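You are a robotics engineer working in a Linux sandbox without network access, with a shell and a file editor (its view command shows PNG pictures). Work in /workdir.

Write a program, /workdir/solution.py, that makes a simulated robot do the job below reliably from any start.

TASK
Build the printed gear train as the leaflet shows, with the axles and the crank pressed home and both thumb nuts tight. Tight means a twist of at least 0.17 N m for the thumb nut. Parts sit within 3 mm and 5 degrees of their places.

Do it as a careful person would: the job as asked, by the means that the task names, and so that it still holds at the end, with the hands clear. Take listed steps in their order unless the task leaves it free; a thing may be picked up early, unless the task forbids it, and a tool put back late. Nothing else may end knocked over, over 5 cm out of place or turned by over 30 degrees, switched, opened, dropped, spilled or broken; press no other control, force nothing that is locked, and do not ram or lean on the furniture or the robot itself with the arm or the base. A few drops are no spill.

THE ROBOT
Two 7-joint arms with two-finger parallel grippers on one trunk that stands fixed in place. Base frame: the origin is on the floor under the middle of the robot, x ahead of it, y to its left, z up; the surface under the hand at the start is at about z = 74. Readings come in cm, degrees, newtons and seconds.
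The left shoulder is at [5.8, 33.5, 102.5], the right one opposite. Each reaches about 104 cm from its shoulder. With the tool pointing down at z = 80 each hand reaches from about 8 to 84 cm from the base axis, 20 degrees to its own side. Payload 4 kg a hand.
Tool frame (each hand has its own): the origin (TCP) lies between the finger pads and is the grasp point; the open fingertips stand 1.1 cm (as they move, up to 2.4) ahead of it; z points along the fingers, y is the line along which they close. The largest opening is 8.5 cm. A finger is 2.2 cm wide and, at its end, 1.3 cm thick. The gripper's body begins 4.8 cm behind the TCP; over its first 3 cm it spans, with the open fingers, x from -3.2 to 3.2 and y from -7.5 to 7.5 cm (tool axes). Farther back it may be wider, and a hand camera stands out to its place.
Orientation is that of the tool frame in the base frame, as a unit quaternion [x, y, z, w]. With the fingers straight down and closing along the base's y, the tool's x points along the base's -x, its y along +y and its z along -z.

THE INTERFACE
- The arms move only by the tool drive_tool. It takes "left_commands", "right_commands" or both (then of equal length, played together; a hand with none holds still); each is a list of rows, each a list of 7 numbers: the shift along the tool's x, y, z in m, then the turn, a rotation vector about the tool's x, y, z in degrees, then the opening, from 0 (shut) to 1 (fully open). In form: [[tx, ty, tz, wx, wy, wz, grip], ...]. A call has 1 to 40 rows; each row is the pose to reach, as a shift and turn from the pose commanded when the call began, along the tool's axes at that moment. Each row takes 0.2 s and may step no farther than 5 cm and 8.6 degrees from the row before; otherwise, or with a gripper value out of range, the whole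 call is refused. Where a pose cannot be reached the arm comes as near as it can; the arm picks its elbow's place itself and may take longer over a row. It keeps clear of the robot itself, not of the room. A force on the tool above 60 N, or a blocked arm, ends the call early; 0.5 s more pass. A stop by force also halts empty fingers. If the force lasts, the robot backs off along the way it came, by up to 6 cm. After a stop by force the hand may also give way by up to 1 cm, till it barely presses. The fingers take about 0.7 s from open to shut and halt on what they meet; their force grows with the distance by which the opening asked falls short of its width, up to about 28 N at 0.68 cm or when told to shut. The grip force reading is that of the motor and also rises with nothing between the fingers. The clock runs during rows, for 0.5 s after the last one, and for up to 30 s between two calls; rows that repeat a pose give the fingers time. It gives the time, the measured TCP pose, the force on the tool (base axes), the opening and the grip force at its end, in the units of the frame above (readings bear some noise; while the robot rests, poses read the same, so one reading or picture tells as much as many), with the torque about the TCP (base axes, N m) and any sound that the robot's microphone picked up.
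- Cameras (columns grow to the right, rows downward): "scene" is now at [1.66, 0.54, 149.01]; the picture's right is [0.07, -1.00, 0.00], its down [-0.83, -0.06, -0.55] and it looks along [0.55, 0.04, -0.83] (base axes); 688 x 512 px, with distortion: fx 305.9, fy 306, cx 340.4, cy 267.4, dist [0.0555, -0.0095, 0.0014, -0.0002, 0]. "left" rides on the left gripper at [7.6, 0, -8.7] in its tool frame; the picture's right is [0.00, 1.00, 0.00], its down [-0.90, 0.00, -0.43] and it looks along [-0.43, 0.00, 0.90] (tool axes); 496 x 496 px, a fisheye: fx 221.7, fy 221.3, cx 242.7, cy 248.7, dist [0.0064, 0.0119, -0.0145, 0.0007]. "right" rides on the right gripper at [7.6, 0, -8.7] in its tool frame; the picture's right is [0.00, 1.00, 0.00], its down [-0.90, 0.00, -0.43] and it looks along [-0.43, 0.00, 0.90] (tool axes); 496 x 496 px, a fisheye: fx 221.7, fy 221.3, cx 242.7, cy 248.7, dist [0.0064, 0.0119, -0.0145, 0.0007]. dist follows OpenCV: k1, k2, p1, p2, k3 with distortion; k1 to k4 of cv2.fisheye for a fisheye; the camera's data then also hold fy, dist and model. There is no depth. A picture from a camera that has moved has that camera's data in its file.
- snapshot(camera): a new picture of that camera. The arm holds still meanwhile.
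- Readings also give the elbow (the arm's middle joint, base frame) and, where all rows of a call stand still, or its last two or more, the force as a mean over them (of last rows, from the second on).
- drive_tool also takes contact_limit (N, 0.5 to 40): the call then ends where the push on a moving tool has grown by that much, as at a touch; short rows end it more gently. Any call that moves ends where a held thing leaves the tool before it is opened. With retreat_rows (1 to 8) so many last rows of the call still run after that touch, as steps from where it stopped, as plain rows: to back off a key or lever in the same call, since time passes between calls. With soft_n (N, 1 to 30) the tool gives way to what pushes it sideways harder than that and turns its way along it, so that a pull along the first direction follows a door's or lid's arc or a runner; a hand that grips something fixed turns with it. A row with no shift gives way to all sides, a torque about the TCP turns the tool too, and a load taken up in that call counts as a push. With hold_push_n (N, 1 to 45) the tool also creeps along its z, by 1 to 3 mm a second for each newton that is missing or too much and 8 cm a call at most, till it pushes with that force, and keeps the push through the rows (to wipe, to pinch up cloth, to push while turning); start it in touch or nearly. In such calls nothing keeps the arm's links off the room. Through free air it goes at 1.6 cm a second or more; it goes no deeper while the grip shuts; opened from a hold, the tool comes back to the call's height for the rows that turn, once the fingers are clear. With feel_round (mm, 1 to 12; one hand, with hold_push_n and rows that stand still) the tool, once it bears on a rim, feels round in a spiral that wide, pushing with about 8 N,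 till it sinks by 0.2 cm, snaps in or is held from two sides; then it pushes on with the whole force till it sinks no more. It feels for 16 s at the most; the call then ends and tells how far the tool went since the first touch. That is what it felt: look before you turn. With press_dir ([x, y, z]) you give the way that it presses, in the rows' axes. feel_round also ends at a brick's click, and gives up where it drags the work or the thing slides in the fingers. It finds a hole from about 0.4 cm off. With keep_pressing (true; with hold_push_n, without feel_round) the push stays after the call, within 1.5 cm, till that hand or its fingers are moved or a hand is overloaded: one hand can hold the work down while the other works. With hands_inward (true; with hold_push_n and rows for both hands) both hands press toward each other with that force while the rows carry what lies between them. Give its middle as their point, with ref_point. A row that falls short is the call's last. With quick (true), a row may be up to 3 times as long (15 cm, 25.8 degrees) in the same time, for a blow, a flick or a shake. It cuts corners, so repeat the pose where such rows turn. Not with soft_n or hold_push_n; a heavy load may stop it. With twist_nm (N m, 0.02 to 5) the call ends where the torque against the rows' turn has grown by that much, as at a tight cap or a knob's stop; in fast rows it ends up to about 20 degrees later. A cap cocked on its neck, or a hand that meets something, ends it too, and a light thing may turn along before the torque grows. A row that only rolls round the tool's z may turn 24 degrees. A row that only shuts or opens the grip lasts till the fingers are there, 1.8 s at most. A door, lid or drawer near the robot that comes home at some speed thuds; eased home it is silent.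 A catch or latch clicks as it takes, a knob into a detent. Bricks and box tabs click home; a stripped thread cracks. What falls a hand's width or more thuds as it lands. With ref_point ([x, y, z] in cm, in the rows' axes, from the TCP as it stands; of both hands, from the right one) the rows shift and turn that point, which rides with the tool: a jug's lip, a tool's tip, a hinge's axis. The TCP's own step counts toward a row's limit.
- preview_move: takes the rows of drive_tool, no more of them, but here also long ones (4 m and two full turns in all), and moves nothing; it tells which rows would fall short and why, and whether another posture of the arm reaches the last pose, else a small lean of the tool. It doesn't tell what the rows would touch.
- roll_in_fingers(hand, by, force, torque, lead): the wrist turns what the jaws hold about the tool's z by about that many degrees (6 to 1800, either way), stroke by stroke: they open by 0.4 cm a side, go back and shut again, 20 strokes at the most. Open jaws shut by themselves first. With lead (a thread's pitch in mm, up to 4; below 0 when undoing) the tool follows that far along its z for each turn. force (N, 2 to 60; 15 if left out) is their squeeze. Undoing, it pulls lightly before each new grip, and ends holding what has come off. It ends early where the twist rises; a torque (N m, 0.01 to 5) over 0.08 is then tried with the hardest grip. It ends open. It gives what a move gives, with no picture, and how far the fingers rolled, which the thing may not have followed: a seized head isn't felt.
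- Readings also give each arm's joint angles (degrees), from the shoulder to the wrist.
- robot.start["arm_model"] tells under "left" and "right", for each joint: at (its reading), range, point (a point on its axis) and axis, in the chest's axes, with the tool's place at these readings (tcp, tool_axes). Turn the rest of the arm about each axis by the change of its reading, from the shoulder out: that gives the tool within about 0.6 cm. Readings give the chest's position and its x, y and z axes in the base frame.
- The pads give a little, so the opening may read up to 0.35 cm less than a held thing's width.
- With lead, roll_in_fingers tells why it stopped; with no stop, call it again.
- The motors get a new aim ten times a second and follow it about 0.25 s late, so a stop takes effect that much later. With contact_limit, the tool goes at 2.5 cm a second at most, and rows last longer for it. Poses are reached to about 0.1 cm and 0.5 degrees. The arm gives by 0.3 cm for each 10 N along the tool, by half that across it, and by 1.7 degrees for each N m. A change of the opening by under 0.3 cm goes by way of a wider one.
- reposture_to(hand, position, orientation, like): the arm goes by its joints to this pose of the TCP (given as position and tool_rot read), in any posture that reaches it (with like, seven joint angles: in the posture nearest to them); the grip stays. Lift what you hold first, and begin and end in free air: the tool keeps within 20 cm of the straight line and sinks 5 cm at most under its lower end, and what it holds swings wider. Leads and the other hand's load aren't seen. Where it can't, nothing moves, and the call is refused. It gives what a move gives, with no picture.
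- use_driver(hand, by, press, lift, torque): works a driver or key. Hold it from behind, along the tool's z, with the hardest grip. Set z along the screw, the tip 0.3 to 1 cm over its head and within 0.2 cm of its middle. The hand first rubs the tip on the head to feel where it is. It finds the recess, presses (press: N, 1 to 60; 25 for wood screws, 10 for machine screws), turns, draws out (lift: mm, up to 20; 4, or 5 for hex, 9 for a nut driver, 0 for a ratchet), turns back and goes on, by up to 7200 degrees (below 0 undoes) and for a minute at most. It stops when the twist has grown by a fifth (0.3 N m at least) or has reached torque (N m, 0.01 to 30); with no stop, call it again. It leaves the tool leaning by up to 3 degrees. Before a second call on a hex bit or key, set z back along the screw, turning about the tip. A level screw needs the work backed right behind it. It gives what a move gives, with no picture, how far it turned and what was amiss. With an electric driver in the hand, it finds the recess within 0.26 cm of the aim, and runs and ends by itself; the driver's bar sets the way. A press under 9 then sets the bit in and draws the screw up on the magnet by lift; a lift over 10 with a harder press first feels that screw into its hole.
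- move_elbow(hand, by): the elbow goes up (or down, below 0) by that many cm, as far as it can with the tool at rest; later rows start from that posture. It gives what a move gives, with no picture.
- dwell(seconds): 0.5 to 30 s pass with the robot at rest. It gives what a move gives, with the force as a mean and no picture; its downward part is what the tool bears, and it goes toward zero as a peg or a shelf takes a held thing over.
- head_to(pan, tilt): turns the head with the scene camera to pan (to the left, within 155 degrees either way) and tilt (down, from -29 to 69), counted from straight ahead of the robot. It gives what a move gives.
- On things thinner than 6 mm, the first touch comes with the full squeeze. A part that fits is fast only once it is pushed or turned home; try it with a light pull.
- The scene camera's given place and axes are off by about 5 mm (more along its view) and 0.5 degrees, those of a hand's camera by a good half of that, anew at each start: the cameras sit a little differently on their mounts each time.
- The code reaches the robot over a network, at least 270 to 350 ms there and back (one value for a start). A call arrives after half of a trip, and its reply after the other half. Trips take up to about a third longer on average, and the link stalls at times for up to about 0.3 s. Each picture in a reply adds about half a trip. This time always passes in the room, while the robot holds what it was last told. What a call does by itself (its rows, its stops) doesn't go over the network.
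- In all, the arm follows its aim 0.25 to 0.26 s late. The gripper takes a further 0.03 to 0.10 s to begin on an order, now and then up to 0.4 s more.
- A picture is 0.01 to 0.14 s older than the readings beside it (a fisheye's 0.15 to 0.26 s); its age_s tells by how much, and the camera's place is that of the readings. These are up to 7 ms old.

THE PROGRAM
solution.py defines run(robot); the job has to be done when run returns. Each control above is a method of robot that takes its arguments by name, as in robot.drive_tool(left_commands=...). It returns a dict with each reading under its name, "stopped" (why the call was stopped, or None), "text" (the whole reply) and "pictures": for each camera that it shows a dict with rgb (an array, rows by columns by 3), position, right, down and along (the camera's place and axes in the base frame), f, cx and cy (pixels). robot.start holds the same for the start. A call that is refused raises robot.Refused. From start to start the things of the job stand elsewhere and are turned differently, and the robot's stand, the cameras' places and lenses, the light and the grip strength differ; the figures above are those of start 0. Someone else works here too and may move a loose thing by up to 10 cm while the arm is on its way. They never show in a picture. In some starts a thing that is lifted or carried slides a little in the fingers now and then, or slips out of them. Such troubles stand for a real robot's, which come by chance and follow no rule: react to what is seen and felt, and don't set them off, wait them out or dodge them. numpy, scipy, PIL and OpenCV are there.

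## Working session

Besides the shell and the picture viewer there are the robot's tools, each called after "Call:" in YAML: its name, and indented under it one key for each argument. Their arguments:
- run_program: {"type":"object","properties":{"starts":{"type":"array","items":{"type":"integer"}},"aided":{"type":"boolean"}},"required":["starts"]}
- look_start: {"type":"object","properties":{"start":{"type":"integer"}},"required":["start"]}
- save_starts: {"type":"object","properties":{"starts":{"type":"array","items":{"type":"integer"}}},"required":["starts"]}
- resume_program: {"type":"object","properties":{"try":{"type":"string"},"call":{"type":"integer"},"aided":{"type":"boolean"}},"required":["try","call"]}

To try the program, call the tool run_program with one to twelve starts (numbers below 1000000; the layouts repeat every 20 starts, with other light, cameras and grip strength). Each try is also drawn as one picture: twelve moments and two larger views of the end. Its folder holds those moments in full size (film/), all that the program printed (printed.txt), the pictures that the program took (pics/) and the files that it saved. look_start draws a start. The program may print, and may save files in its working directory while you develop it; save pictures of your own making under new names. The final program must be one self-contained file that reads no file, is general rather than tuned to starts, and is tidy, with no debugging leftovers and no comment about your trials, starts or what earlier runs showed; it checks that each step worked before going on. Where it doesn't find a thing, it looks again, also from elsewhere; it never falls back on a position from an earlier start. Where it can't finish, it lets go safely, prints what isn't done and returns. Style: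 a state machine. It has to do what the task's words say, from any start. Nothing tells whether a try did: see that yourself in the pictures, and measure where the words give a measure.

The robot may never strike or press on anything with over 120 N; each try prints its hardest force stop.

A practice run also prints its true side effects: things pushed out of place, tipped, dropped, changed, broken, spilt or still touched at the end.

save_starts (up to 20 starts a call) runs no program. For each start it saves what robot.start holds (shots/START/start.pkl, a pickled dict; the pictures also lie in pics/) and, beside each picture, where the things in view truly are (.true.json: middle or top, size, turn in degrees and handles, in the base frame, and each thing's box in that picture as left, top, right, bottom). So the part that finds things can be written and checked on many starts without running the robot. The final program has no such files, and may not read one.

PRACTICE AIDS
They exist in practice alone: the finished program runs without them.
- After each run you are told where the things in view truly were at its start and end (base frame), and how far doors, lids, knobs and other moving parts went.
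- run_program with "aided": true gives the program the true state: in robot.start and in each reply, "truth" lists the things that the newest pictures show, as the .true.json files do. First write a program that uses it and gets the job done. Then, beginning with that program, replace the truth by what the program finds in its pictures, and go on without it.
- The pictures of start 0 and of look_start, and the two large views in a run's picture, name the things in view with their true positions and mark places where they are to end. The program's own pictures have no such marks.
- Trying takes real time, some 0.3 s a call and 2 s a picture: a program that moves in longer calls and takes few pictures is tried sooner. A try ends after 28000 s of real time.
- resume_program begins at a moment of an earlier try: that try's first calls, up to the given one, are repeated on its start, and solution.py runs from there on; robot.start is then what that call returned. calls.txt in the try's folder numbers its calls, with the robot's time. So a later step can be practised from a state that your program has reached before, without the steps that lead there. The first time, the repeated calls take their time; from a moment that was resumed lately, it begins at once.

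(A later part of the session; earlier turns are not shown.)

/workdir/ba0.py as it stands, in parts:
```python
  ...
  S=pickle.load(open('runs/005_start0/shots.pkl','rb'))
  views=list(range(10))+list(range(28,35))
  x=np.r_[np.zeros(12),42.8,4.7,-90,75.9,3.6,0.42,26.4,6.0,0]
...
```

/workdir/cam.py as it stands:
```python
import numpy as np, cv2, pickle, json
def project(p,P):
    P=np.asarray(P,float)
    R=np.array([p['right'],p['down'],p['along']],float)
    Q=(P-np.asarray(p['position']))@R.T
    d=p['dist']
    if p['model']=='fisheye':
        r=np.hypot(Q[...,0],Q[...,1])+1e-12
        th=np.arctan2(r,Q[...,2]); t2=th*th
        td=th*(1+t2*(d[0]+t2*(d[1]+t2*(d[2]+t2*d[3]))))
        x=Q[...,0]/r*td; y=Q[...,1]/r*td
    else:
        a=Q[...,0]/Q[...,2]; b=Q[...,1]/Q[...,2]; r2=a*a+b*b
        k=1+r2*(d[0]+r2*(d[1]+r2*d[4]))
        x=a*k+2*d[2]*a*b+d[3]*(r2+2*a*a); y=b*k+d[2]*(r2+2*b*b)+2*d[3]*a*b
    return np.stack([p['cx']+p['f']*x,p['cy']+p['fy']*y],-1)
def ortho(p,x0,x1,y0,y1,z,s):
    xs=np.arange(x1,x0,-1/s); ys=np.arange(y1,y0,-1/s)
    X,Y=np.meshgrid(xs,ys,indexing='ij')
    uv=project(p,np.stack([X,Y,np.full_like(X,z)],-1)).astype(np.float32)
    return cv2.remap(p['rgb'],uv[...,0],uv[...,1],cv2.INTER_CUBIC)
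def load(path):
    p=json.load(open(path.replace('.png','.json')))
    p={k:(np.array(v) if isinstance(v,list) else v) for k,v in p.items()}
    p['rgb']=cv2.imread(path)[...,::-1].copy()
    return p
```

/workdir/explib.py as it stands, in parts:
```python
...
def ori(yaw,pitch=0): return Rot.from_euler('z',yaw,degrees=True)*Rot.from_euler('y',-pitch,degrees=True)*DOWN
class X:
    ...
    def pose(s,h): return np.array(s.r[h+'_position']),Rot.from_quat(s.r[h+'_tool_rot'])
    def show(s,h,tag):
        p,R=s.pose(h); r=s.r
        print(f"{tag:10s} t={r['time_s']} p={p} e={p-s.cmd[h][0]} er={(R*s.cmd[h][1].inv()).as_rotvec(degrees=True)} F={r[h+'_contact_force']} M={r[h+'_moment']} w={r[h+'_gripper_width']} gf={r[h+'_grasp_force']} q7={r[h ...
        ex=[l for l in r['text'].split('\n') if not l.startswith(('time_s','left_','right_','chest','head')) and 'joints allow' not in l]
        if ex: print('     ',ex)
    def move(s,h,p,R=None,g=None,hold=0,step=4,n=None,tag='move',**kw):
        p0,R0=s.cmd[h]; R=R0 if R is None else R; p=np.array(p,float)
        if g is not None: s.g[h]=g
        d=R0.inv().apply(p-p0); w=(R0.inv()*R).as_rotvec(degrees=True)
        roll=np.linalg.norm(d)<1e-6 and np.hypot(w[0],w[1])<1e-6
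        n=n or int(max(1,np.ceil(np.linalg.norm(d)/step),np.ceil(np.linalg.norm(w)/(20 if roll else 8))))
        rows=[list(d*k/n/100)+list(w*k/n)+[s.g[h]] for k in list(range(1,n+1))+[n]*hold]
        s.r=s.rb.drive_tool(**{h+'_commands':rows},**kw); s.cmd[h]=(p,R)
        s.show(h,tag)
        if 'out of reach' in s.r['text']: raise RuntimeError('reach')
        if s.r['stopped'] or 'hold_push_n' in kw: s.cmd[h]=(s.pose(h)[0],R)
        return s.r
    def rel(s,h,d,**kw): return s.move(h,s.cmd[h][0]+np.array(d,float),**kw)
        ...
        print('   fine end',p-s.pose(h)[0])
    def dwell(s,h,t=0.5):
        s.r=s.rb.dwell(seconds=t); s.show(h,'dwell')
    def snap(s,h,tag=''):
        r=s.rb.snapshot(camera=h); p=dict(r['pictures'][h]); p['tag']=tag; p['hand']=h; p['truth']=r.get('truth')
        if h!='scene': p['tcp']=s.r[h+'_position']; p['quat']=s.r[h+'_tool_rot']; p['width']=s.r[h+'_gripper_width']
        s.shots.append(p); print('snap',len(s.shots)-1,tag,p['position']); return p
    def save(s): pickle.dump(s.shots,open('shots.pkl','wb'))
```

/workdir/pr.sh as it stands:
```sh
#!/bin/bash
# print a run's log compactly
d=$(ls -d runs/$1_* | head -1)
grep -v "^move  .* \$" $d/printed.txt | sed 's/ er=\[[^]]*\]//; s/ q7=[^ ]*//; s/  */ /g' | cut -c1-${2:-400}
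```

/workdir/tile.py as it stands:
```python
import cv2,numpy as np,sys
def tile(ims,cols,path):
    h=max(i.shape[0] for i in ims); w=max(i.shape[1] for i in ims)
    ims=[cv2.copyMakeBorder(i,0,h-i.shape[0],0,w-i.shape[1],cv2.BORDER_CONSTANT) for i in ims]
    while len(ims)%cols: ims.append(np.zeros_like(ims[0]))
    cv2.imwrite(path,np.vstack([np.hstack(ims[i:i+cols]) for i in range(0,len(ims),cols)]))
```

```bash
cd /workdir; python3 - <<'E'
import sys; sys.path.insert(0,'/workdir')
from tile import *; from pin import *
S=pickle.load(open('runs/006_start0/shots.pkl','rb'))
ims=[]
for i in (4,5,6,7,8,9,10,11,12,13):
    im=cv2.resize(S[i]['rgb'][190:350,183:303,::-1],None,fx=3.2,fy=3.2,interpolation=cv2.INTER_CUBIC); cv2.putText(im,f"{i} {S[i]['tag']}",(5,20),0,.7,(0,0,255),2); ims.append(im)
tile(ims,5,'v/a.png')
E
```

```text
(no output)
```

View /workdir/v/a.png

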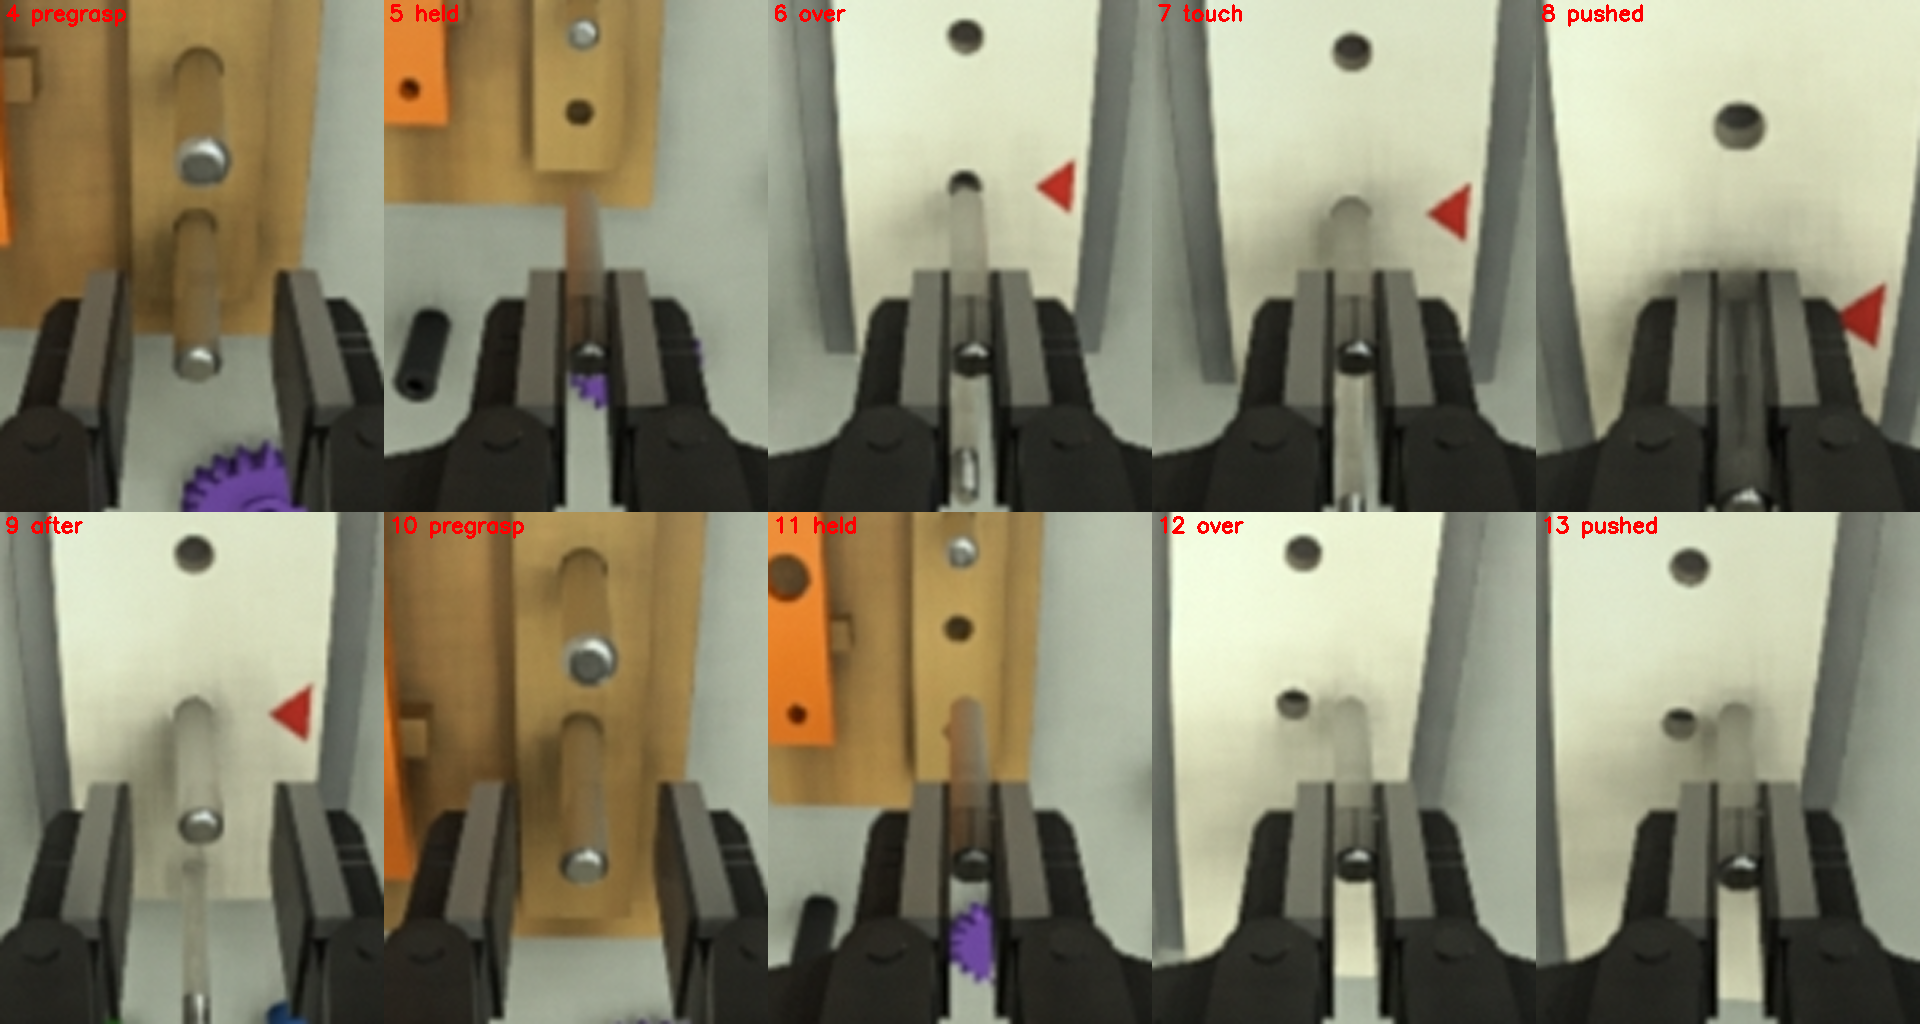

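```bash
cd /workdir; python3 - <<'E'
s=open('explib.py').read()
s=s.replace("""        if s.r['stopped'] or 'hold_push_n' in kw: s.cmd[h]=(s.pose(h)[0],R)""","""        if s.r['stopped'] or 'hold_push_n' in kw: s.cmd[h]=(s.pose(h)[0]-[0,0,0.03*max(0,s.r[h+'_contact_force'][2])],R)""")
s=s.replace("""    def dwell(s""","""    def sync(s,h): s.cmd[h]=s.pose(h)
    def up(s,h,z,g=None):
        p=s.cmd[h][0]; s.move(h,[p[0],p[1],z],g=g,hold=2,step=2.5,tag='up'); s.sync(h)
    def truth(s,h,*names):
        p=s.snap(h,'truth'); print('   ',[(t['name'],t['centre'],t['yaw'],t['tilt']) for t in p['truth'] if any(n in t['name'] for n in names)])
    def dwell(s""")
s=s.replace("""s.r['stopped'] or '')""","""(s.r['stopped'] or '')[:60])""").replace("r['stopped'] or '')","(r['stopped'] or '')[:60])").replace("and 'joints allow' not in l","and 'joints allow' not in l and not l.startswith('stopped in')")
open('explib.py','w').write(s)
s=open('ba0.py').read()
s=s.replace("views=list(range(10))+list(range(28,35))","S+=pickle.load(open('runs/006_start0/shots.pkl','rb'))[:4]; views=list(range(10))+list(range(28,35))+[41,42,43,44]")
open('ba0.py','w').write(s)
E
python3 ba0.py | tail -29 | head -24
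cat explib.py - > solution.py <<'E'
def run(robot):
    x=X(robot)
    try: go(x)
    finally: x.save()
def hole(i): return np.array([42.84+(i-2)*3.75*0.0027,4.765+(2-i)*3.75])
def go(x):
    h='left'
    x.move('right',[45,-30,105])
    x.move(h,[51,8,88],ori(90),g=0); x.move(h,[51,8,76.6],hold=2,tag='hover')
    for z in (76.2,75.9,75.5): x.move(h,[51,8,z],hold=3,tag='z%.1f'%z)
    for d in ([0.2,0,0],[-0.4,0,0],[0.2,0.2,0],[0,-0.4,0],[0,0.2,0]): x.rel(h,d,hold=3,tag='lat')
    x.move(h,[51,8,76.6],hold=2,tag='hover')
    x.rel(h,[0,0,0],hold=8,hold_push_n=30,tag='push30'); x.rel(h,[0,0,2],hold=2,tag='off'); x.up(h,86,g=0.3)
    ax=[(59.1,16.7),(59.07,13.1),(59.03,9.5),(59.0,5.9),(58.95,2.3)]
    for i in range(5):
        x.move(h,[*ax[i],86],ori(90),g=0.3,hold=2); x.sync(h); x.move(h,[*ax[i],80.7],ori(90),hold=2)
        x.rel(h,[0,0,0],g=0,hold=1,tag='grip'); off=np.array([0,ax[i][1]-x.pose(h)[0][1]])
        x.rel(h,[0,0,2],step=1,tag='lift'); x.rel(h,[0,0,6]);
        x.move(h,[*(hole(i)-off),88]); x.move(h,[*(hole(i)-off),82.6],hold=2,tag='over')
        if i==0:
            for k in range(8): x.rel(h,[0,0,-0.25],hold=2,tag='step')
        elif i==1:
            x.rel(h,[0,0,-1.5],n=15,contact_limit=3,tag='touch')
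            x.rel(h,[0,0,0],hold=3,hold_push_n=17,feel_round=4,tag='feel')
        elif i==2:
            x.rel(h,[0.15,0.15,0],hold=1); x.rel(h,[0,0,-1.5],n=15,contact_limit=3,tag='touch')
            x.rel(h,[0,0,0],hold=3,hold_push_n=17,feel_round=4,tag='feel')
        elif i==3:
            x.rel(h,[0,0,-1.5],n=15,contact_limit=5,tag='touch')
        else:
            x.rel(h,[0,0,-2.2],n=22,soft_n=1,tag='soft')
        x.rel(h,[0,0,0],g=0.25,hold=1,tag='open'); x.up(h,85); x.truth(h,'axle','base')
        x.move(h,[*hole(i),84],ori(90),g=0,hold=2)
        x.rel(h,[0,0,-1.5],n=10,contact_limit=3,tag='top')
        for k in range(4): x.rel(h,[0,0,-0.25],hold=2,tag='step')
        x.up(h,86,g=0.3); x.truth(h,'axle','base')
E
```

```text
1.5 2662 0.14007674603854298 [ -0.234  -0.217   0.427  -0.503   0.303  -0.166   0.097  -0.306  -0.041   0.011  -0.053   0.251  42.841   4.764 -89.844  75.917   3.749   0.385  26.388   6.028   0.006]
1.5 2662 0.13960293898581583 [ -0.234  -0.217   0.427  -0.503   0.303  -0.166   0.098  -0.307  -0.041   0.008  -0.055   0.251  42.841   4.764 -89.844  75.917   3.749   0.385  26.388   6.028   0.005]
0 137 0.104
1 138 0.08
2 136 0.224
3 166 0.126
4 124 0.138
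5 150 0.191
6 64 0.108
7 129 0.163
8 137 0.12
9 149 0.133
28 137 0.09
29 128 0.338
30 117 0.104
31 146 0.1
32 126 0.235
33 138 0.177
34 134 0.138
41 137 0.155
42 0 nan
43 156 0.088
44 113 0.167
[ 7.61  0.08 -8.61] [-0.002  1.     0.    -0.902 -0.001 -0.431 -0.431 -0.001  0.902]
numpy/_core/fromnumeric.py:3860: RuntimeWarning: Mean of empty slice.
  return _methods._mean(a, axis=axis, dtype=dtype,
numpy/_core/_methods.py:144: RuntimeWarning: invalid value encountered in scalar divide
  ret = ret.dtype.type(ret / rcount)
```

Call:
run_program:
  starts: [0]
  aided: true

```text
start 0: the program ran to its end; ended at 209 s after 120 calls; force stops 0; side effects: none; picture: runs/007_start0/film.png
truly, at the start (base frame, cm): gear train base middle [42.8, 4.7, 77.9], turned -90.0 degrees; bridge pillar middle [64.8, 25.9, 75.9], turned -136.0 degrees; bridge pillar middle [50.4, 19.0, 75.9], turned 145.0 degrees; drive pinion middle [46.1, 36.4, 77.0], turned -116.0 degrees; double gear middle [41.1, -18.2, 74.9], turned 62.0 degrees; double gear middle [47.3, 27.4, 74.9], turned 69.0 degrees; gear spacer middle [40.8, -25.9, 74.4], turned 161.0 degrees; double gear middle [57.2, -28.8, 74.9], turned 100.0 degrees; gear spacer middle [39.3, 25.4, 74.9], turned 86.0 degrees; output gear middle [56.8, 27.5, 74.5], turned 66.0 degrees; gear spacer middle [50.4, -19.5, 75.3], turned 162.0 degrees; gear bridge middle [64.1, 3.6, 75.9], turned -91.0 degrees; steel axle middle [59.1, 16.7, 77.4], turned 89.0 degrees; steel axle middle [59.1, 13.1, 77.4], turned 89.0 degrees; steel axle middle [59.0, 9.5, 77.4], turned 89.0 degrees; steel axle middle [59.0, 5.9, 77.4], turned 89.0 degrees
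truly, at the end (base frame, cm): gear train base middle [42.8, 4.7, 77.9], turned -90.0 degrees; bridge pillar middle [64.8, 25.9, 75.9], turned -136.0 degrees; bridge pillar middle [50.4, 19.0, 75.9], turned 145.0 degrees; drive pinion middle [46.1, 36.4, 77.0], turned -116.0 degrees; double gear middle [41.1, -18.2, 74.9], turned 62.0 degrees; double gear middle [47.3, 27.4, 74.9], turned 69.0 degrees; gear spacer middle [40.8, -25.9, 74.4], turned 161.0 degrees; double gear middle [57.2, -28.8, 74.9], turned 100.0 degrees; gear spacer middle [39.3, 25.4, 74.9], turned 86.0 degrees; output gear middle [56.8, 27.5, 74.5], turned 66.0 degrees; gear spacer middle [50.4, -19.5, 75.3], turned 162.0 degrees; gear bridge middle [64.0, 3.6, 75.9], turned -90.0 degrees; steel axle middle [42.7, 12.2, 77.9], turned 89.0 degrees; steel axle middle [42.8, 8.5, 77.9], turned 89.0 degrees; steel axle middle [42.7, 4.7, 77.9], turned 91.0 degrees; steel axle middle [42.9, 2.4, 78.2], turned 97.0 degrees
0.3, 0.2, -0.5] M=[-0.03, 0.03, 0.01] w=0.8 gf=27.7 q7=49.8 
move       t=186.2 p=[42.97 -2.61 87.98] e=[ 0.11   0.065 -0.02 ] er=[ 0.162 -0.324  0.162] F=[-0.5, 0.7, 0.1] M=[-0.02, 0.01, -0.02] w=0.8 gf=28.6 q7=32.8 
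over       t=187.9 p=[43.08 -2.63 82.39] e=[ 0.22   0.045 -0.21 ] er=[ 0.243 -0.081  0.162] F=[-0.5, -0.4, -0.2] M=[0.02, -0.02, -0.01] w=0.8 gf=27.7 q7=31.3 
soft       t=193.2 p=[43.11 -2.88 81.41] e=[ 0.25  -0.205  1.01 ] er=[-0.081 -0.729  0.   ] F=[-0.3, -0.7, 18.5] M=[-0.04, -0.04, 0.0] w=0.8 gf=28.0 q7=30.6 
open       t=195.2 p=[43.12 -2.85 81.44] e=[ 0.26  -0.175  1.04 ] er=[-0.081 -0.729  0.   ] F=[-0.1, 0.0, 0.6] M=[-0.01, 0.01, 0.03] w=2.15 gf=0.1 q7=30.6 
up         t=196.8 p=[42.91 -2.52 84.71] e=[ 0.05   0.155 -0.29 ] er=[0.324 0.324 0.   ] F=[-0.2, 0.2, -0.5] M=[-0.02, -0.01, 0.0] w=2.15 gf=0.1 q7=32.2 
snap 8 truth [ 43.   -10.13  93.24]
    [('gear train base', [42.8, 4.7, 77.9], -90.0, 0), ('steel axle', [42.7, 12.2, 77.9], 89.0, 3), ('steel axle', [42.8, 8.5, 77.9], 89.0, 0), ('steel axle', [42.7, 4.7, 77.9], 91.0, 3), ('steel axle', [42.9, 2.4, 78.2], 96.0, 34)]
move       t=198.8 p=[42.84 -2.69 84.02] e=[-0.02   0.045  0.02 ] er=[ 0.324 -0.162  0.   ] F=[0.6, 0.8, -0.2] M=[0.04, 0.03, -0.02] w=0.0 gf=23.3 q7=31.4 
top        t=200.5 p=[42.79 -2.77 83.92] e=[-0.07  -0.035  1.42 ] er=[ 0.324 -0.162  0.   ] F=[0.6, 0.6, -0.1] M=[0.0, 0.03, 0.0] w=0.0 gf=22.4 q7=31.3 stopped in row 4 (left hand): the force on the tool changed 
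step       t=202.0 p=[42.81 -2.68 83.71] e=[0.02 0.09 0.04] er=[ 0.324 -0.162  0.   ] F=[0.2, -0.4, 0.5] M=[-0.02, 0.04, 0.02] w=0.0 gf=22.7 q7=31.3 
step       t=203.6 p=[42.84 -2.71 83.51] e=[0.05 0.06 0.09] er=[ 0.324 -0.162  0.   ] F=[0.0, 0.9, 0.5] M=[0.01, 0.0, 0.01] w=0.0 gf=22.8 q7=31.2 
step       t=205.0 p=[42.82 -2.71 83.18] e=[0.03 0.06 0.01] er=[ 0.324 -0.162  0.   ] F=[-0.3, -0.4, -0.4] M=[0.0, -0.01, 0.0] w=0.0 gf=23.0 q7=31.2 
step       t=206.5 p=[42.85 -2.71 83.01] e=[0.06 0.06 0.09] er=[ 0.324 -0.162  0.   ] F=[0.1, 1.5, -0.4] M=[-0.02, 0.0, 0.05] w=0.0 gf=22.3 q7=31.1 
up         t=208.3 p=[42.79 -2.79 85.88] e=[ 0.   -0.02 -0.12] er=[ 0.324 -0.162  0.   ] F=[0.5, 0.2, 0.1] M=[-0.02, 0.03, 0.02] w=2.59 gf=0.0 q7=31.9 
snap 9 truth [ 42.82 -10.41  94.41]
    [('gear train base', [42.8, 4.7, 77.9], -90.0, 0), ('steel axle', [42.7, 12.2, 77.9], 89.0, 2), ('steel axle', [42.8, 8.5, 77.9], 89.0, 0), ('steel axle', [42.7, 4.7, 77.9], 91.0, 3), ('steel axle', [42.9, 2.4, 78.2], 97.0, 34)]
```

```bash
cd /workdir; ./pr.sh 007 | sed 's/ t=[0-9.]*//; s/ gf=[0-9.]*//; s/steel //g; s/gear train //' | grep -v "^snap\|^up\|^lift\|^open"
```

```text
hover p=[51.14 7.9 76.61] e=[ 0.14 -0.1 0.01] F=[-0.1, -0.4, -0.3] M=[-0.02, 0.01, -0.01] w=0.0 
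z76.2 p=[51.06 7.87 76.39] e=[ 0.06 -0.13 0.19] F=[-0.7, -1.4, 2.6] M=[-0.06, 0.01, 0.0] w=0.0 
z75.9 p=[51.06 7.87 76.38] e=[ 0.06 -0.13 0.48] F=[-1.6, -0.6, 10.1] M=[0.0, 0.04, 0.04] w=0.0 
z75.5 p=[51.05 7.87 76.38] e=[ 0.05 -0.13 0.88] F=[-3.2, 1.5, 17.0] M=[-0.01, 0.09, -0.01] w=0.0 
lat p=[51.07 7.87 76.38] e=[-0.13 -0.13 0.88] F=[-7.6, 0.6, 18.6] M=[0.0, 0.14, 0.01] w=0.0 
lat p=[51.05 7.87 76.38] e=[ 0.25 -0.13 0.88] F=[-0.6, 0.4, 16.0] M=[-0.01, 0.02, -0.04] w=0.0 
lat p=[51.05 7.87 76.38] e=[ 0.05 -0.33 0.88] F=[-3.7, -2.1, 16.1] M=[0.04, 0.12, 0.04] w=0.0 
lat p=[51.06 7.86 76.38] e=[0.06 0.06 0.88] F=[-4.7, 3.0, 17.4] M=[0.0, 0.12, -0.04] w=0.0 
lat p=[51.06 7.87 76.38] e=[ 0.06 -0.13 0.88] F=[-3.5, 1.0, 17.5] M=[0.01, 0.11, 0.0] w=0.0 
hover p=[51.02 8.02 76.58] e=[ 0.02 0.02 -0.02] F=[0.1, -0.2, -0.4] M=[0.01, 0.0, 0.01] w=0.0 
push30 p=[51.05 8.01 76.38] e=[ 0.05 0.01 -0.22] F=[-8.3, 5.4, 30.4] M=[0.01, 0.24, -0.01] w=0.0 
off p=[51.08 7.96 76.73] e=[ 0.03 -0.05 -0.738] F=[1.0, -0.9, -0.1] M=[-0.02, -0.01, -0.01] w=0.0 
grip p=[59.06 16.49 80.76] e=[-0.04 -0.21 0.06] F=[0.1, 0.8, 0.2] M=[-0.03, -0.01, 0.01] w=0.8 
over p=[42.66 12.1 82.65] e=[-0.16 0.045 0.05 ] F=[0.8, -0.4, -0.6] M=[0.01, -0.02, -0.03] w=0.8 
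step p=[42.68 12.09 82.37] e=[-0.14 0.035 0.02 ] F=[0.4, 0.4, -0.3] M=[0.05, 0.03, -0.04] w=0.8 
step p=[42.67 12.09 82.17] e=[-0.15 0.035 0.07 ] F=[0.2, 0.3, -0.6] M=[0.02, -0.01, 0.0] w=0.8 
step p=[42.74 12.03 82.02] e=[-0.08 -0.025 0.17 ] F=[0.5, 1.1, 1.7] M=[0.11, -0.04, 0.02] w=0.8 
step p=[42.77 11.93 81.87] e=[-0.05 -0.125 0.27 ] F=[-0.2, 1.9, 5.7] M=[0.11, -0.01, 0.01] w=0.8 
step p=[42.75 11.92 81.76] e=[-0.07 -0.135 0.41 ] F=[-0.3, 1.5, 6.6] M=[0.13, 0.04, 0.0] w=0.8 
step p=[42.75 11.87 81.63] e=[-0.07 -0.185 0.53 ] F=[-1.4, 1.0, 9.8] M=[0.1, 0.06, 0.01] w=0.8 
step p=[42.76 11.89 81.28] e=[-0.06 -0.165 0.43 ] F=[0.2, 0.8, 7.4] M=[0.07, 0.04, 0.05] w=0.8 
 ['heard: snap']
step p=[42.76 11.89 81.25] e=[-0.06 -0.165 0.65 ] F=[-1.9, 1.2, 13.3] M=[0.12, 0.11, -0.02] w=0.8 
 [('base', [42.8, 4.7, 77.9], -90.0, 0), ('axle', [42.8, 12.1, 77.9], 89.0, 2), ('axle', [59.1, 13.1, 77.4], 90.0, 0), ('axle', [59.0, 9.5, 77.4], 89.0, 0), ('axle', [59.0, 5.9, 77.4], 89.0, 0)]
top p=[42.86 12.34 83.18] e=[0.04 0.075 0.68 ] F=[-0.2, 0.6, 0.9] M=[-0.01, 0.04, 0.01] w=0.0 stopped in row 9 (left hand): the force on the tool changed 
step p=[42.83 12.3 83.16] e=[-0.03 -0.04 0.257] F=[0.3, 1.3, 5.7] M=[0.01, 0.04, -0.03] w=0.0 
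step p=[42.94 12.25 83.14] e=[ 0.08 -0.09 0.487] F=[-0.2, 0.6, 10.5] M=[0.02, 0.0, -0.01] w=0.0 
step p=[43.03 12.21 83.13] e=[ 0.17 -0.13 0.727] F=[-0.6, -0.2, 13.5] M=[-0.01, 0.03, 0.03] w=0.0 
step p=[43.08 12.22 83.12] e=[ 0.22 -0.12 0.967] F=[-0.5, -0.7, 17.9] M=[-0.03, 0.02, -0.06] w=0.0 
 [('base', [42.8, 4.7, 77.9], -90.0, 0), ('axle', [42.6, 12.2, 77.9], 89.0, 4), ('axle', [59.1, 13.1, 77.4], 90.0, 0), ('axle', [59.0, 9.5, 77.4], 89.0, 0), ('axle', [59.0, 5.9, 77.4], 89.0, 0)]
grip p=[58.97 13.04 80.76] e=[-0.1 -0.06 0.06] F=[1.2, 0.6, -0.2] M=[0.0, -0.06, 0.0] w=0.8 
over p=[42.7 8.44 82.6 ] e=[-0.13 -0.015 0. ] F=[0.3, 0.2, -0.3] M=[-0.01, -0.02, -0.03] w=0.8 
touch p=[42.73 8.42 81.93] e=[-0.1 -0.035 0.83 ] F=[1.6, 1.1, -0.2] M=[-0.02, -0.04, 0.02] w=0.8 stopped in row 10 (left hand): the force on the tool changed
feel p=[42.81 8.53 81.23] e=[ 0.08 0.11 -0.7 ] F=[0.3, -0.5, 0.3] M=[0.04, -0.03, -0.01] w=0.8 stopped in row 4 (left hand): it sank and bears again, or is
 ['the left tool went since the first touch: [0.09, 0.13, -0.56]', 'heard: snap']
 [('base', [42.8, 4.7, 77.9], -90.0, 0), ('axle', [42.7, 12.2, 77.9], 89.0, 3), ('axle', [42.8, 8.5, 77.9], 89.0, 2), ('axle', [59.0, 9.5, 77.4], 90.0, 0), ('axle', [58.9, 5.9, 77.4], 90.0, 0)]
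top p=[42.85 8.46 83.17] e=[ 0.02 -0.055 0.67 ] F=[-0.2, 0.1, 0.3] M=[0.0, -0.02, -0.01] w=0.0 stopped in row 7 (left hand): the force on the tool changed 
step p=[42.87 8.44 83.16] e=[ 0.02 -0.02 0.249] F=[-0.6, -0.5, 3.4] M=[0.01, -0.03, -0.01] w=0.0 
step p=[42.87 8.41 83.14] e=[ 0.02 -0.05 0.479] F=[0.8, 0.5, 7.3] M=[-0.01, 0.01, -0.03] w=0.0 
step p=[42.98 8.34 83.15] e=[ 0.13 -0.12 0.739] F=[0.5, 0.1, 13.6] M=[0.04, -0.02, -0.04] w=0.0 
step p=[43.02 8.31 83.14] e=[ 0.17 -0.15 0.979] F=[-0.4, -0.1, 15.8] M=[0.03, -0.01, 0.0] w=0.0 
 [('base', [42.8, 4.7, 77.9], -90.0, 0), ('axle', [42.7, 12.2, 77.9], 89.0, 3), ('axle', [42.8, 8.5, 77.9], 89.0, 1), ('axle', [59.0, 9.5, 77.4], 90.0, 0), ('axle', [58.9, 5.9, 77.4], 90.0, 0)]
grip p=[59. 9.54 80.69] e=[-0.03 0.04 -0.01] F=[-0.2, 0.4, 0.2] M=[-0.01, 0.0, -0.01] w=0.79 
over p=[42.96 4.77 82.74] e=[ 0.12 -0.035 0.14 ] F=[1.1, 0.0, -0.1] M=[0.02, -0.04, 0.02] w=0.79 
touch p=[42.97 4.95 82.2 ] e=[-0.02 -0.005 1.1 ] F=[0.5, -0.9, 0.2] M=[-0.02, -0.02, 0.01] w=0.79 stopped in row 6 (left hand): the force on the tool changed 
feel p=[42.7 4.72 81.12] e=[-0.27 -0.23 -1.074] F=[-0.7, 0.3, -0.2] M=[-0.05, 0.02, -0.03] w=0.79 stopped in row 4 (left hand): it sank and bears again, or is
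 ['the left tool went since the first touch: [-0.24, -0.22, -1.07]', 'heard: snap']
 [('base', [42.8, 4.7, 77.9], -90.0, 0), ('axle', [42.7, 12.2, 77.9], 89.0, 3), ('axle', [42.8, 8.5, 77.9], 89.0, 1), ('axle', [42.8, 4.7, 77.9], 91.0, 1), ('axle', [58.9, 5.9, 77.4], 90.0, 0)]
top p=[42.8 4.76 83.18] e=[-0.04 -0.005 0.68 ] F=[-0.8, -0.1, 0.6] M=[0.01, 0.02, -0.01] w=0.0 stopped in row 8 (left hand): the force on the tool changed 
step p=[42.84 4.73 83.16] e=[ 0.04 -0.03 0.248] F=[-0.7, 0.4, 3.5] M=[-0.01, 0.01, -0.02] w=0.0 
step p=[42.96 4.68 83.15] e=[ 0.16 -0.08 0.488] F=[-0.1, 0.2, 8.5] M=[0.01, 0.03, -0.01] w=0.0 
step p=[42.93 4.63 83.12] e=[ 0.13 -0.13 0.708] F=[0.5, 0.0, 11.9] M=[0.03, -0.04, -0.01] w=0.0 
step p=[43. 4.54 83.12] e=[ 0.2 -0.22 0.958] F=[-0.6, 0.2, 15.4] M=[0.0, 0.01, -0.01] w=0.0 
 [('base', [42.8, 4.7, 77.9], -90.0, 0), ('axle', [42.7, 12.2, 77.9], 89.0, 3), ('axle', [42.8, 8.5, 77.9], 89.0, 0), ('axle', [42.7, 4.6, 77.9], 91.0, 4), ('axle', [58.9, 5.9, 77.4], 90.0, 0)]
grip p=[58.9 5.87 80.75] e=[-0.1 -0.03 0.05] F=[-1.0, 0.0, -0.7] M=[-0.01, -0.04, 0.02] w=0.77 
over p=[42.84 0.62 82.66] e=[-0.01 -0.365 0.06 ] F=[0.1, 0.2, -0.3] M=[0.01, 0.0, 0.0] w=0.77 
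touch p=[42.73 0.73 82.27] e=[-0.12 -0.255 1.17 ] F=[0.2, -0.4, 0.2] M=[-0.02, 0.01, 0.03] w=0.77 stopped in row 8 (left hand): the force on the tool changed 
 [('base', [42.8, 4.7, 77.9], -90.0, 0), ('axle', [42.7, 12.2, 77.9], 89.0, 3), ('axle', [42.8, 8.5, 77.9], 89.0, 0), ('axle', [42.7, 4.7, 77.9], 91.0, 3), ('axle', [42.8, 2.4, 78.2], 95.0, 34)]
top p=[42.89 1.1 82.53] e=[0.04 0.085 0.03 ] F=[-0.2, -0.8, 0.4] M=[-0.02, 0.03, 0.02] w=0.0 
step p=[42.82 1.05 82.28] e=[-0.03 0.035 0.03 ] F=[0.4, 0.1, 0.4] M=[0.01, 0.02, -0.01] w=0.0 
step p=[42.83 1.02 82.04] e=[-0.02 0.005 0.04 ] F=[-0.2, 0.0, -0.6] M=[-0.04, 0.05, -0.03] w=0.0 
step p=[42.91 1.14 81.76] e=[0.06 0.125 0.01 ] F=[-0.2, 0.4, 0.1] M=[0.0, 0.01, -0.01] w=0.0 
step p=[42.93 1.14 81.5 ] e=[0.08 0.125 0. ] F=[-0.6, -0.1, 1.1] M=[0.03, 0.04, 0.0] w=0.0 
 [('base', [42.8, 4.7, 77.9], -90.0, 0), ('axle', [42.7, 12.2, 77.9], 89.0, 3), ('axle', [42.8, 8.5, 77.9], 89.0, 0), ('axle', [42.7, 4.7, 77.9], 91.0, 3), ('axle', [42.8, 2.4, 78.2], 95.0, 34)]
grip p=[58.93 2.36 80.56] e=[-0.02 0.06 -0.14] F=[-0.4, 0.0, -0.1] M=[-0.03, 0.03, -0.01] w=0.8 
over p=[43.08 -2.63 82.39] e=[ 0.22 0.045 -0.21 ] F=[-0.5, -0.4, -0.2] M=[0.02, -0.02, -0.01] w=0.8 
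soft p=[43.11 -2.88 81.41] e=[ 0.25 -0.205 1.01 ] F=[-0.3, -0.7, 18.5] M=[-0.04, -0.04, 0.0] w=0.8 
 [('base', [42.8, 4.7, 77.9], -90.0, 0), ('axle', [42.7, 12.2, 77.9], 89.0, 3), ('axle', [42.8, 8.5, 77.9], 89.0, 0), ('axle', [42.7, 4.7, 77.9], 91.0, 3), ('axle', [42.9, 2.4, 78.2], 96.0, 34)]
top p=[42.79 -2.77 83.92] e=[-0.07 -0.035 1.42 ] F=[0.6, 0.6, -0.1] M=[0.0, 0.03, 0.0] w=0.0 stopped in row 4 (left hand): the force on the tool changed 
step p=[42.81 -2.68 83.71] e=[0.02 0.09 0.04] F=[0.2, -0.4, 0.5] M=[-0.02, 0.04, 0.02] w=0.0 
step p=[42.84 -2.71 83.51] e=[0.05 0.06 0.09] F=[0.0, 0.9, 0.5] M=[0.01, 0.0, 0.01] w=0.0 
step p=[42.82 -2.71 83.18] e=[0.03 0.06 0.01] F=[-0.3, -0.4, -0.4] M=[0.0, -0.01, 0.0] w=0.0 
step p=[42.85 -2.71 83.01] e=[0.06 0.06 0.09] F=[0.1, 1.5, -0.4] M=[-0.02, 0.0, 0.05] w=0.0 
 [('base', [42.8, 4.7, 77.9], -90.0, 0), ('axle', [42.7, 12.2, 77.9], 89.0, 2), ('axle', [42.8, 8.5, 77.9], 89.0, 0), ('axle', [42.7, 4.7, 77.9], 91.0, 3), ('axle', [42.9, 2.4, 78.2], 97.0, 34)]
```

```bash
cd /workdir; cat > explib.py <<'E'
import numpy as np, time, pickle
from scipy.spatial.transform import Rotation as Rot
np.set_printoptions(precision=2,suppress=True,linewidth=200)
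DOWN=Rot.from_quat([0,1,0,0])
def ori(yaw,pitch=0): return Rot.from_euler('z',yaw,degrees=True)*Rot.from_euler('y',-pitch,degrees=True)*DOWN
def tip(w): return np.sqrt(5.71**2-(w/2-0.49)**2)-3.27
SHOTS=[]
class Arm:
    def __init__(s,robot,h):
        s.rb=robot; s.h=h; s.r=robot.start; s.p,s.R=s.pos,s.rot; s.var=0.05**2
        s.g=0 if s.r[h+'_grasp_force']>10 else min(1,s.width/8.5); s.var=0.3**2 if s.r['time_s']>0 else s.var
    pos=property(lambda s:np.array(s.r[s.h+'_position']))
    rot=property(lambda s:Rot.from_quat(s.r[s.h+'_tool_rot']))
    F=property(lambda s:np.array(s.r[s.h+'_contact_force']))
    width=property(lambda s:s.r[s.h+'_gripper_width'])
    def show(s,tag,t0):
        r=s.r
        ex=[l for l in r['text'].split('\n') if not l.startswith(('time_s','left_','right_','chest','head','stopped in')) and 'joints allow' not in l]
        if tag: print(f"{tag:7s} dt={r['time_s']-t0:.1f} p={s.pos} e={s.pos-s.p} er={(s.rot*s.R.inv()).as_rotvec(degrees=True).round(1)} F={s.F} M={r[s.h+'_moment']} w={s.width}",(r['stopped'] or '')[28:110],ex or '')
        elif ex or r['stopped']: print('  !',r['stopped'],ex)
    def go(s,p=None,R=None,g=None,hold=0,step=4,n=None,tag='',free=True,**kw):
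        p=s.p if p is None else np.array(p,float); R=s.R if R is None else R
        if g is not None: s.g=g
        d=s.R.inv().apply(p-s.p); w=(s.R.inv()*R).as_rotvec(degrees=True)
        roll=np.linalg.norm(d)<1e-6 and np.hypot(w[0],w[1])<1e-6
        n=n or int(max(1,np.ceil(np.linalg.norm(d)/step),np.ceil(np.linalg.norm(w)/(20 if roll else 8))))
        rows=[list(d*k/n/100)+list(w*k/n)+[s.g] for k in list(range(1,n+1))+[n]*hold]
        t0=s.rb.t if hasattr(s.rb,'t') else 0
        s.r=s.rb.drive_tool(**{s.h+'_commands':rows},**kw); s.p,s.R=p,R; s.rb.t=s.r['time_s']
        s.show(tag,t0)
        if 'out of reach' in s.r['text']: raise RuntimeError('reach')
        if s.r['stopped'] or 'hold_push_n' in kw or 'soft_n' in kw:
            s.p=s.pos-[0,0,0.05*max(0,s.F[2])]; s.R=s.rot; s.var=0.3**2
        elif free and np.linalg.norm(s.F)<2.5:
            L=np.linalg.norm(d); s.var+=(0.002*L)**2
            m=(0.05 if hold>=2 or L/n<1 else 0.25)**2; k=s.var/(s.var+m)
            s.p=s.p+k*(s.pos-s.p); s.var*=1-k
            s.R=Rot.from_rotvec(max(k,0.3)*(s.rot*s.R.inv()).as_rotvec())*s.R
        return s.r
    def rel(s,d,**kw): return s.go(s.p+np.array(d,float),**kw)
    def up(s,z,**kw): return s.go([s.p[0],s.p[1],z],step=2.5,**kw)
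    def snap(s,tag='',cam=None):
        cam=cam or s.h
        r=s.rb.snapshot(camera=cam); p=dict(r['pictures'][cam]); p['tag']=tag; p['hand']=cam; p['truth']=r.get('truth')
        p['tcp']=s.pos; p['quat']=s.rot.as_quat(); p['width']=s.width
        SHOTS.append(p); print('snap',len(SHOTS)-1,tag); return p
    def truth(s,*names):
        p=s.snap('truth'); print('   ',[(t['name'].split()[-1],t['centre'],t['yaw'],t['tilt']) for t in p['truth'] if any(n in t['name'] for n in names) and abs(t['centre'][0]-42.8)<3 and -9<t['centre'][1]<18])
def hole(i): return np.array([42.84+(i-2)*3.75*0.0027,4.765+(2-i)*3.75])
def run(robot):
    class P: pass
    rb=P(); rb.start=robot.start; rb.t=robot.start['time_s']
    for n in ('drive_tool','snapshot','dwell','roll_in_fingers','preview_move'): setattr(rb,n,getattr(robot,n))
    L,R=Arm(rb,'left'),Arm(rb,'right'); t=time.time()
    try: go(L,R)
    finally: pickle.dump(SHOTS,open('shots.pkl','wb')); print('real',time.time()-t)
def pick(a,xy,ztip,w,yaw,pre=1.4):
    a.go([*xy,88],ori(yaw),g=min(1,(w+pre)/8.5)); a.go([*xy,ztip+tip(w)+2.5],ori(yaw),hold=2); a.go([*xy,ztip+tip(w)],ori(yaw),hold=1,step=0.9)
    a.go(g=0,hold=1,tag='grip',free=False); off=a.rot.inv().apply([*(np.array(xy)-a.pos[:2]),0]); off[1]=0; off[2]=a.pos[2]
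    a.rel([0,0,2],step=1); a.up(88); return off
def over(a,xy,z,off,yaw):
    o=ori(yaw).apply([off[0],0,0]); t=np.array(xy)-o[:2]
    a.go([*t,88.5],ori(yaw)); a.go([*t,z+1],ori(yaw),hold=2); a.go([*t,z],ori(yaw),hold=1,step=0.9,tag='over'); a.snap('over'); return t
E
cat explib.py - > solution.py <<'E'
def go(L,R):
    R.go([45,-30,105])
    ax=[(59.1,16.7),(59.07,13.1),(59.03,9.5),(58.98,5.9),(58.93,2.3)]
    for i in range(5):
        off=pick(L,ax[i],78.3,0.8,90)
        over(L,hole(i),off[2]+1.45+0.3,off,90)
        L.rel([0,0,-1],n=10,contact_limit=3,tag='touch')
        L.go(hold=3,hold_push_n=17,feel_round=4,tag='feel')
        L.go(g=0.25,hold=1); L.up(86,hold=2)
    L.truth('axle')
    for y in (12,4): L.go([42.84,y,85],ori(90),g=0.8,hold=3); L.snap('axles')
    # blue spacer, pinion with the left hand
    for xy,zt,w,yaw,i,zb,lo in (((39.3,25.4),74.4,1.6,90,3,0,0),((46.1,36.4),77.8,1.5,90,0,0,0)):
        off=pick(L,xy,zt,w,yaw); t=over(L,hole(i),off[2]+6.75+0.3,off,90)
        L.rel([0,0,-1.3],n=13,contact_limit=2,tag='touch')
        if L.r['stopped']: L.go(hold=3,hold_push_n=8,feel_round=4,tag='feel')
        L.go([*t,off[2]+1.95-0.3],ori(90),step=0.3,contact_limit=4,tag='down')
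        L.go(g=(w+1)/8.5,hold=1); L.up(88,hold=2); L.truth('axle','spacer','pinion')
    L.go([45,35,98],ori(45))
    for xy,zt,w,yaw,i,zb in (((40.8,-25.9),74.15,1.6,-90,2,0),((50.4,-19.5),75,1.6,-90,4,0),((41.1,-18.2),75.0,2.8,-90,1,0)):
        off=pick(R,xy,zt,w,yaw); t=over(R,hole(i),off[2]+6.75+0.3,off,-90)
        R.rel([0,0,-1.3],n=13,contact_limit=2,tag='touch')
        if R.r['stopped']: R.go(hold=3,hold_push_n=8,feel_round=4,tag='feel')
        R.go([*t,off[2]+1.95-0.3],ori(-90),step=0.3,contact_limit=4,tag='down'); R.snap('down')
        R.go(g=(w+1)/8.5,hold=1); R.up(88,hold=2); R.truth('axle','spacer','pinion','double')
E
```

```text
(no output)
```

Call:
run_program:
  starts: [0]
  aided: true

```text
start 0: the program ran to its end; ended at 305 s after 159 calls; force stops 0; side effects: none; picture: runs/008_start0/film.png
truly, at the start (base frame, cm): gear train base middle [42.8, 4.7, 77.9], turned -90.0 degrees; bridge pillar middle [64.8, 25.9, 75.9], turned -136.0 degrees; bridge pillar middle [50.4, 19.0, 75.9], turned 145.0 degrees; drive pinion middle [46.1, 36.4, 77.0], turned -116.0 degrees; double gear middle [41.1, -18.2, 74.9], turned 62.0 degrees; double gear middle [47.3, 27.4, 74.9], turned 69.0 degrees; gear spacer middle [40.8, -25.9, 74.4], turned 161.0 degrees; double gear middle [57.2, -28.8, 74.9], turned 100.0 degrees; gear spacer middle [39.3, 25.4, 74.9], turned 86.0 degrees; output gear middle [56.8, 27.5, 74.5], turned 66.0 degrees; gear spacer middle [50.4, -19.5, 75.3], turned 162.0 degrees; gear bridge middle [64.1, 3.6, 75.9], turned -91.0 degrees; steel axle middle [59.1, 16.7, 77.4], turned 89.0 degrees; steel axle middle [59.1, 13.1, 77.4], turned 89.0 degrees; steel axle middle [59.0, 9.5, 77.4],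 turned 89.0 degrees; steel axle middle [59.0, 5.9, 77.4], turned 89.0 degrees
truly, at the end (base frame, cm): gear train base middle [42.8, 4.7, 77.9], turned -90.0 degrees; bridge pillar middle [64.8, 25.9, 75.9], turned -136.0 degrees; bridge pillar middle [50.4, 19.0, 75.9], turned 145.0 degrees; drive pinion middle [42.8, 12.2, 79.0], turned -116.0 degrees; double gear middle [42.8, 8.4, 77.7], turned 60.0 degrees; double gear middle [47.3, 27.4, 74.9], turned 69.0 degrees; gear spacer middle [42.8, 4.8, 76.4], turned 161.0 degrees; double gear middle [57.2, -28.8, 74.9], turned 100.0 degrees; gear spacer middle [42.9, 1.0, 76.9], turned 86.0 degrees; output gear middle [56.8, 27.5, 74.5], turned 66.0 degrees; gear spacer middle [42.8, -2.7, 77.4], turned 162.0 degrees; gear bridge middle [64.1, 3.6, 75.9], turned -91.0 degrees; steel axle middle [42.8, 8.4, 77.9], turned 91.0 degrees; steel axle middle [42.9, 4.8, 77.9], turned 88.0 degrees; steel axle middle [42.9, 1.0, 77.9], turned 98.0 degrees; steel axle middle [42.8, -2.7, 77.9], turned 90.0 degrees
 76.9], 86.0, 0), ('axle', [42.8, 12.2, 77.9], 90.0, 1), ('axle', [42.8, 8.4, 77.9], 91.0, 1), ('axle', [42.9, 4.8, 77.9], 88.0, 3), ('axle', [42.9, 1.0, 77.9], 98.0, 2)]
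grip    dt=1.6 p=[ 50.45 -19.54  77.32] e=[ 0.04 -0.02 -0.05] er=[ 0.1  0.  -0. ] F=[0.6 0.5 0. ] M=[-0.01, 0.02, 0.02] w=1.62  
over    dt=1.5 p=[42.9  -2.72 84.4 ] e=[0.04 0.05 0.03] er=[ 0.2  0.  -0. ] F=[ 0.2 -0.6 -1.3] M=[0.01, 0.04, 0.0] w=1.62  
snap 15 over
touch   dt=2.6 p=[42.89 -2.74 83.99] e=[0.02 0.02 0.91] er=[ 0.1  0.  -0. ] F=[-0.8 -0.6  0.6] M=[0.03, 0.0, -0.01] w=1.62 ): the force on the tool changed by as much as was asked; the commanded pose now l 
feel    dt=5.4 p=[42.85 -2.82 79.32] e=[-0.04 -0.08 -4.64] er=[-0.6  0.2  0. ] F=[0.2 0.2 0.6] M=[0.0, 0.02, 0.0] w=1.62 ): it sank and bears again, or is held from two sides; the commanded pose is now t ['the right tool went since the first touch: [-0.12, -0.11, -4.57]']
down    dt=1.5 p=[42.86 -2.82 79.32] e=[-0.   -0.05  0.35] er=[-0.3  0.2 -0. ] F=[0.5 0.1 0.4] M=[0.01, 0.01, 0.01] w=1.62 ): the force on the tool changed by as much as was asked; the commanded pose now l 
snap 16 down
snap 17 truth
    [('pinion', [42.8, 12.2, 79.0], -116.0, 0), ('spacer', [42.8, 4.8, 76.4], 161.0, 0), ('spacer', [42.9, 1.0, 76.9], 86.0, 0), ('spacer', [42.8, -2.7, 77.4], 162.0, 0), ('axle', [42.8, 12.2, 77.9], 90.0, 1), ('axle', [42.8, 8.4, 77.9], 91.0, 1), ('axle', [42.9, 4.8, 77.9], 88.0, 2), ('axle', [42.9, 1.0, 77.9], 98.0, 2)]
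grip    dt=1.7 p=[ 41.1  -18.17  77.34] e=[ 0.    0.02 -0.  ] er=[0.1 0.1 0.1] F=[-0.5 -0.3  0.7] M=[-0.03, -0.01, 0.01] w=2.92  
over    dt=1.5 p=[42.87  8.52 84.23] e=[ 0.04 -0.02 -0.16] er=[-0.1 -0.2 -0. ] F=[ 1.  -0.7 -0.2] M=[-0.01, -0.02, -0.05] w=2.92  
snap 18 over
touch   dt=4.1 p=[42.79  8.47 82.89] e=[-0.05 -0.07 -0.14] er=[-0.1 -0.2 -0. ] F=[ 0.7 -0.7 -0.6] M=[0.0, -0.01, 0.02] w=2.92  
down    dt=2.7 p=[42.85  8.49 80.99] e=[ 0.02 -0.05  2.  ] er=[-0.1 -0.2 -0. ] F=[-0.4  0.2 -1. ] M=[0.01, 0.02, -0.02] w=2.92 ): the force on the tool changed by as much as was asked; the commanded pose now l 
snap 19 down
snap 20 truth
    [('pinion', [42.8, 12.2, 79.0], -116.0, 0), ('gear', [42.8, 8.4, 77.7], 60.0, 3), ('spacer', [42.8, 4.8, 76.4], 161.0, 0), ('spacer', [42.9, 1.0, 76.9], 86.0, 0), ('spacer', [42.8, -2.7, 77.4], 162.0, 0), ('axle', [42.8, 12.2, 77.9], 90.0, 1), ('axle', [42.8, 8.4, 77.9], 91.0, 1), ('axle', [42.9, 4.8, 77.9], 88.0, 2), ('axle', [42.9, 1.0, 77.9], 98.0, 2)]
real 445.9975209236145
```

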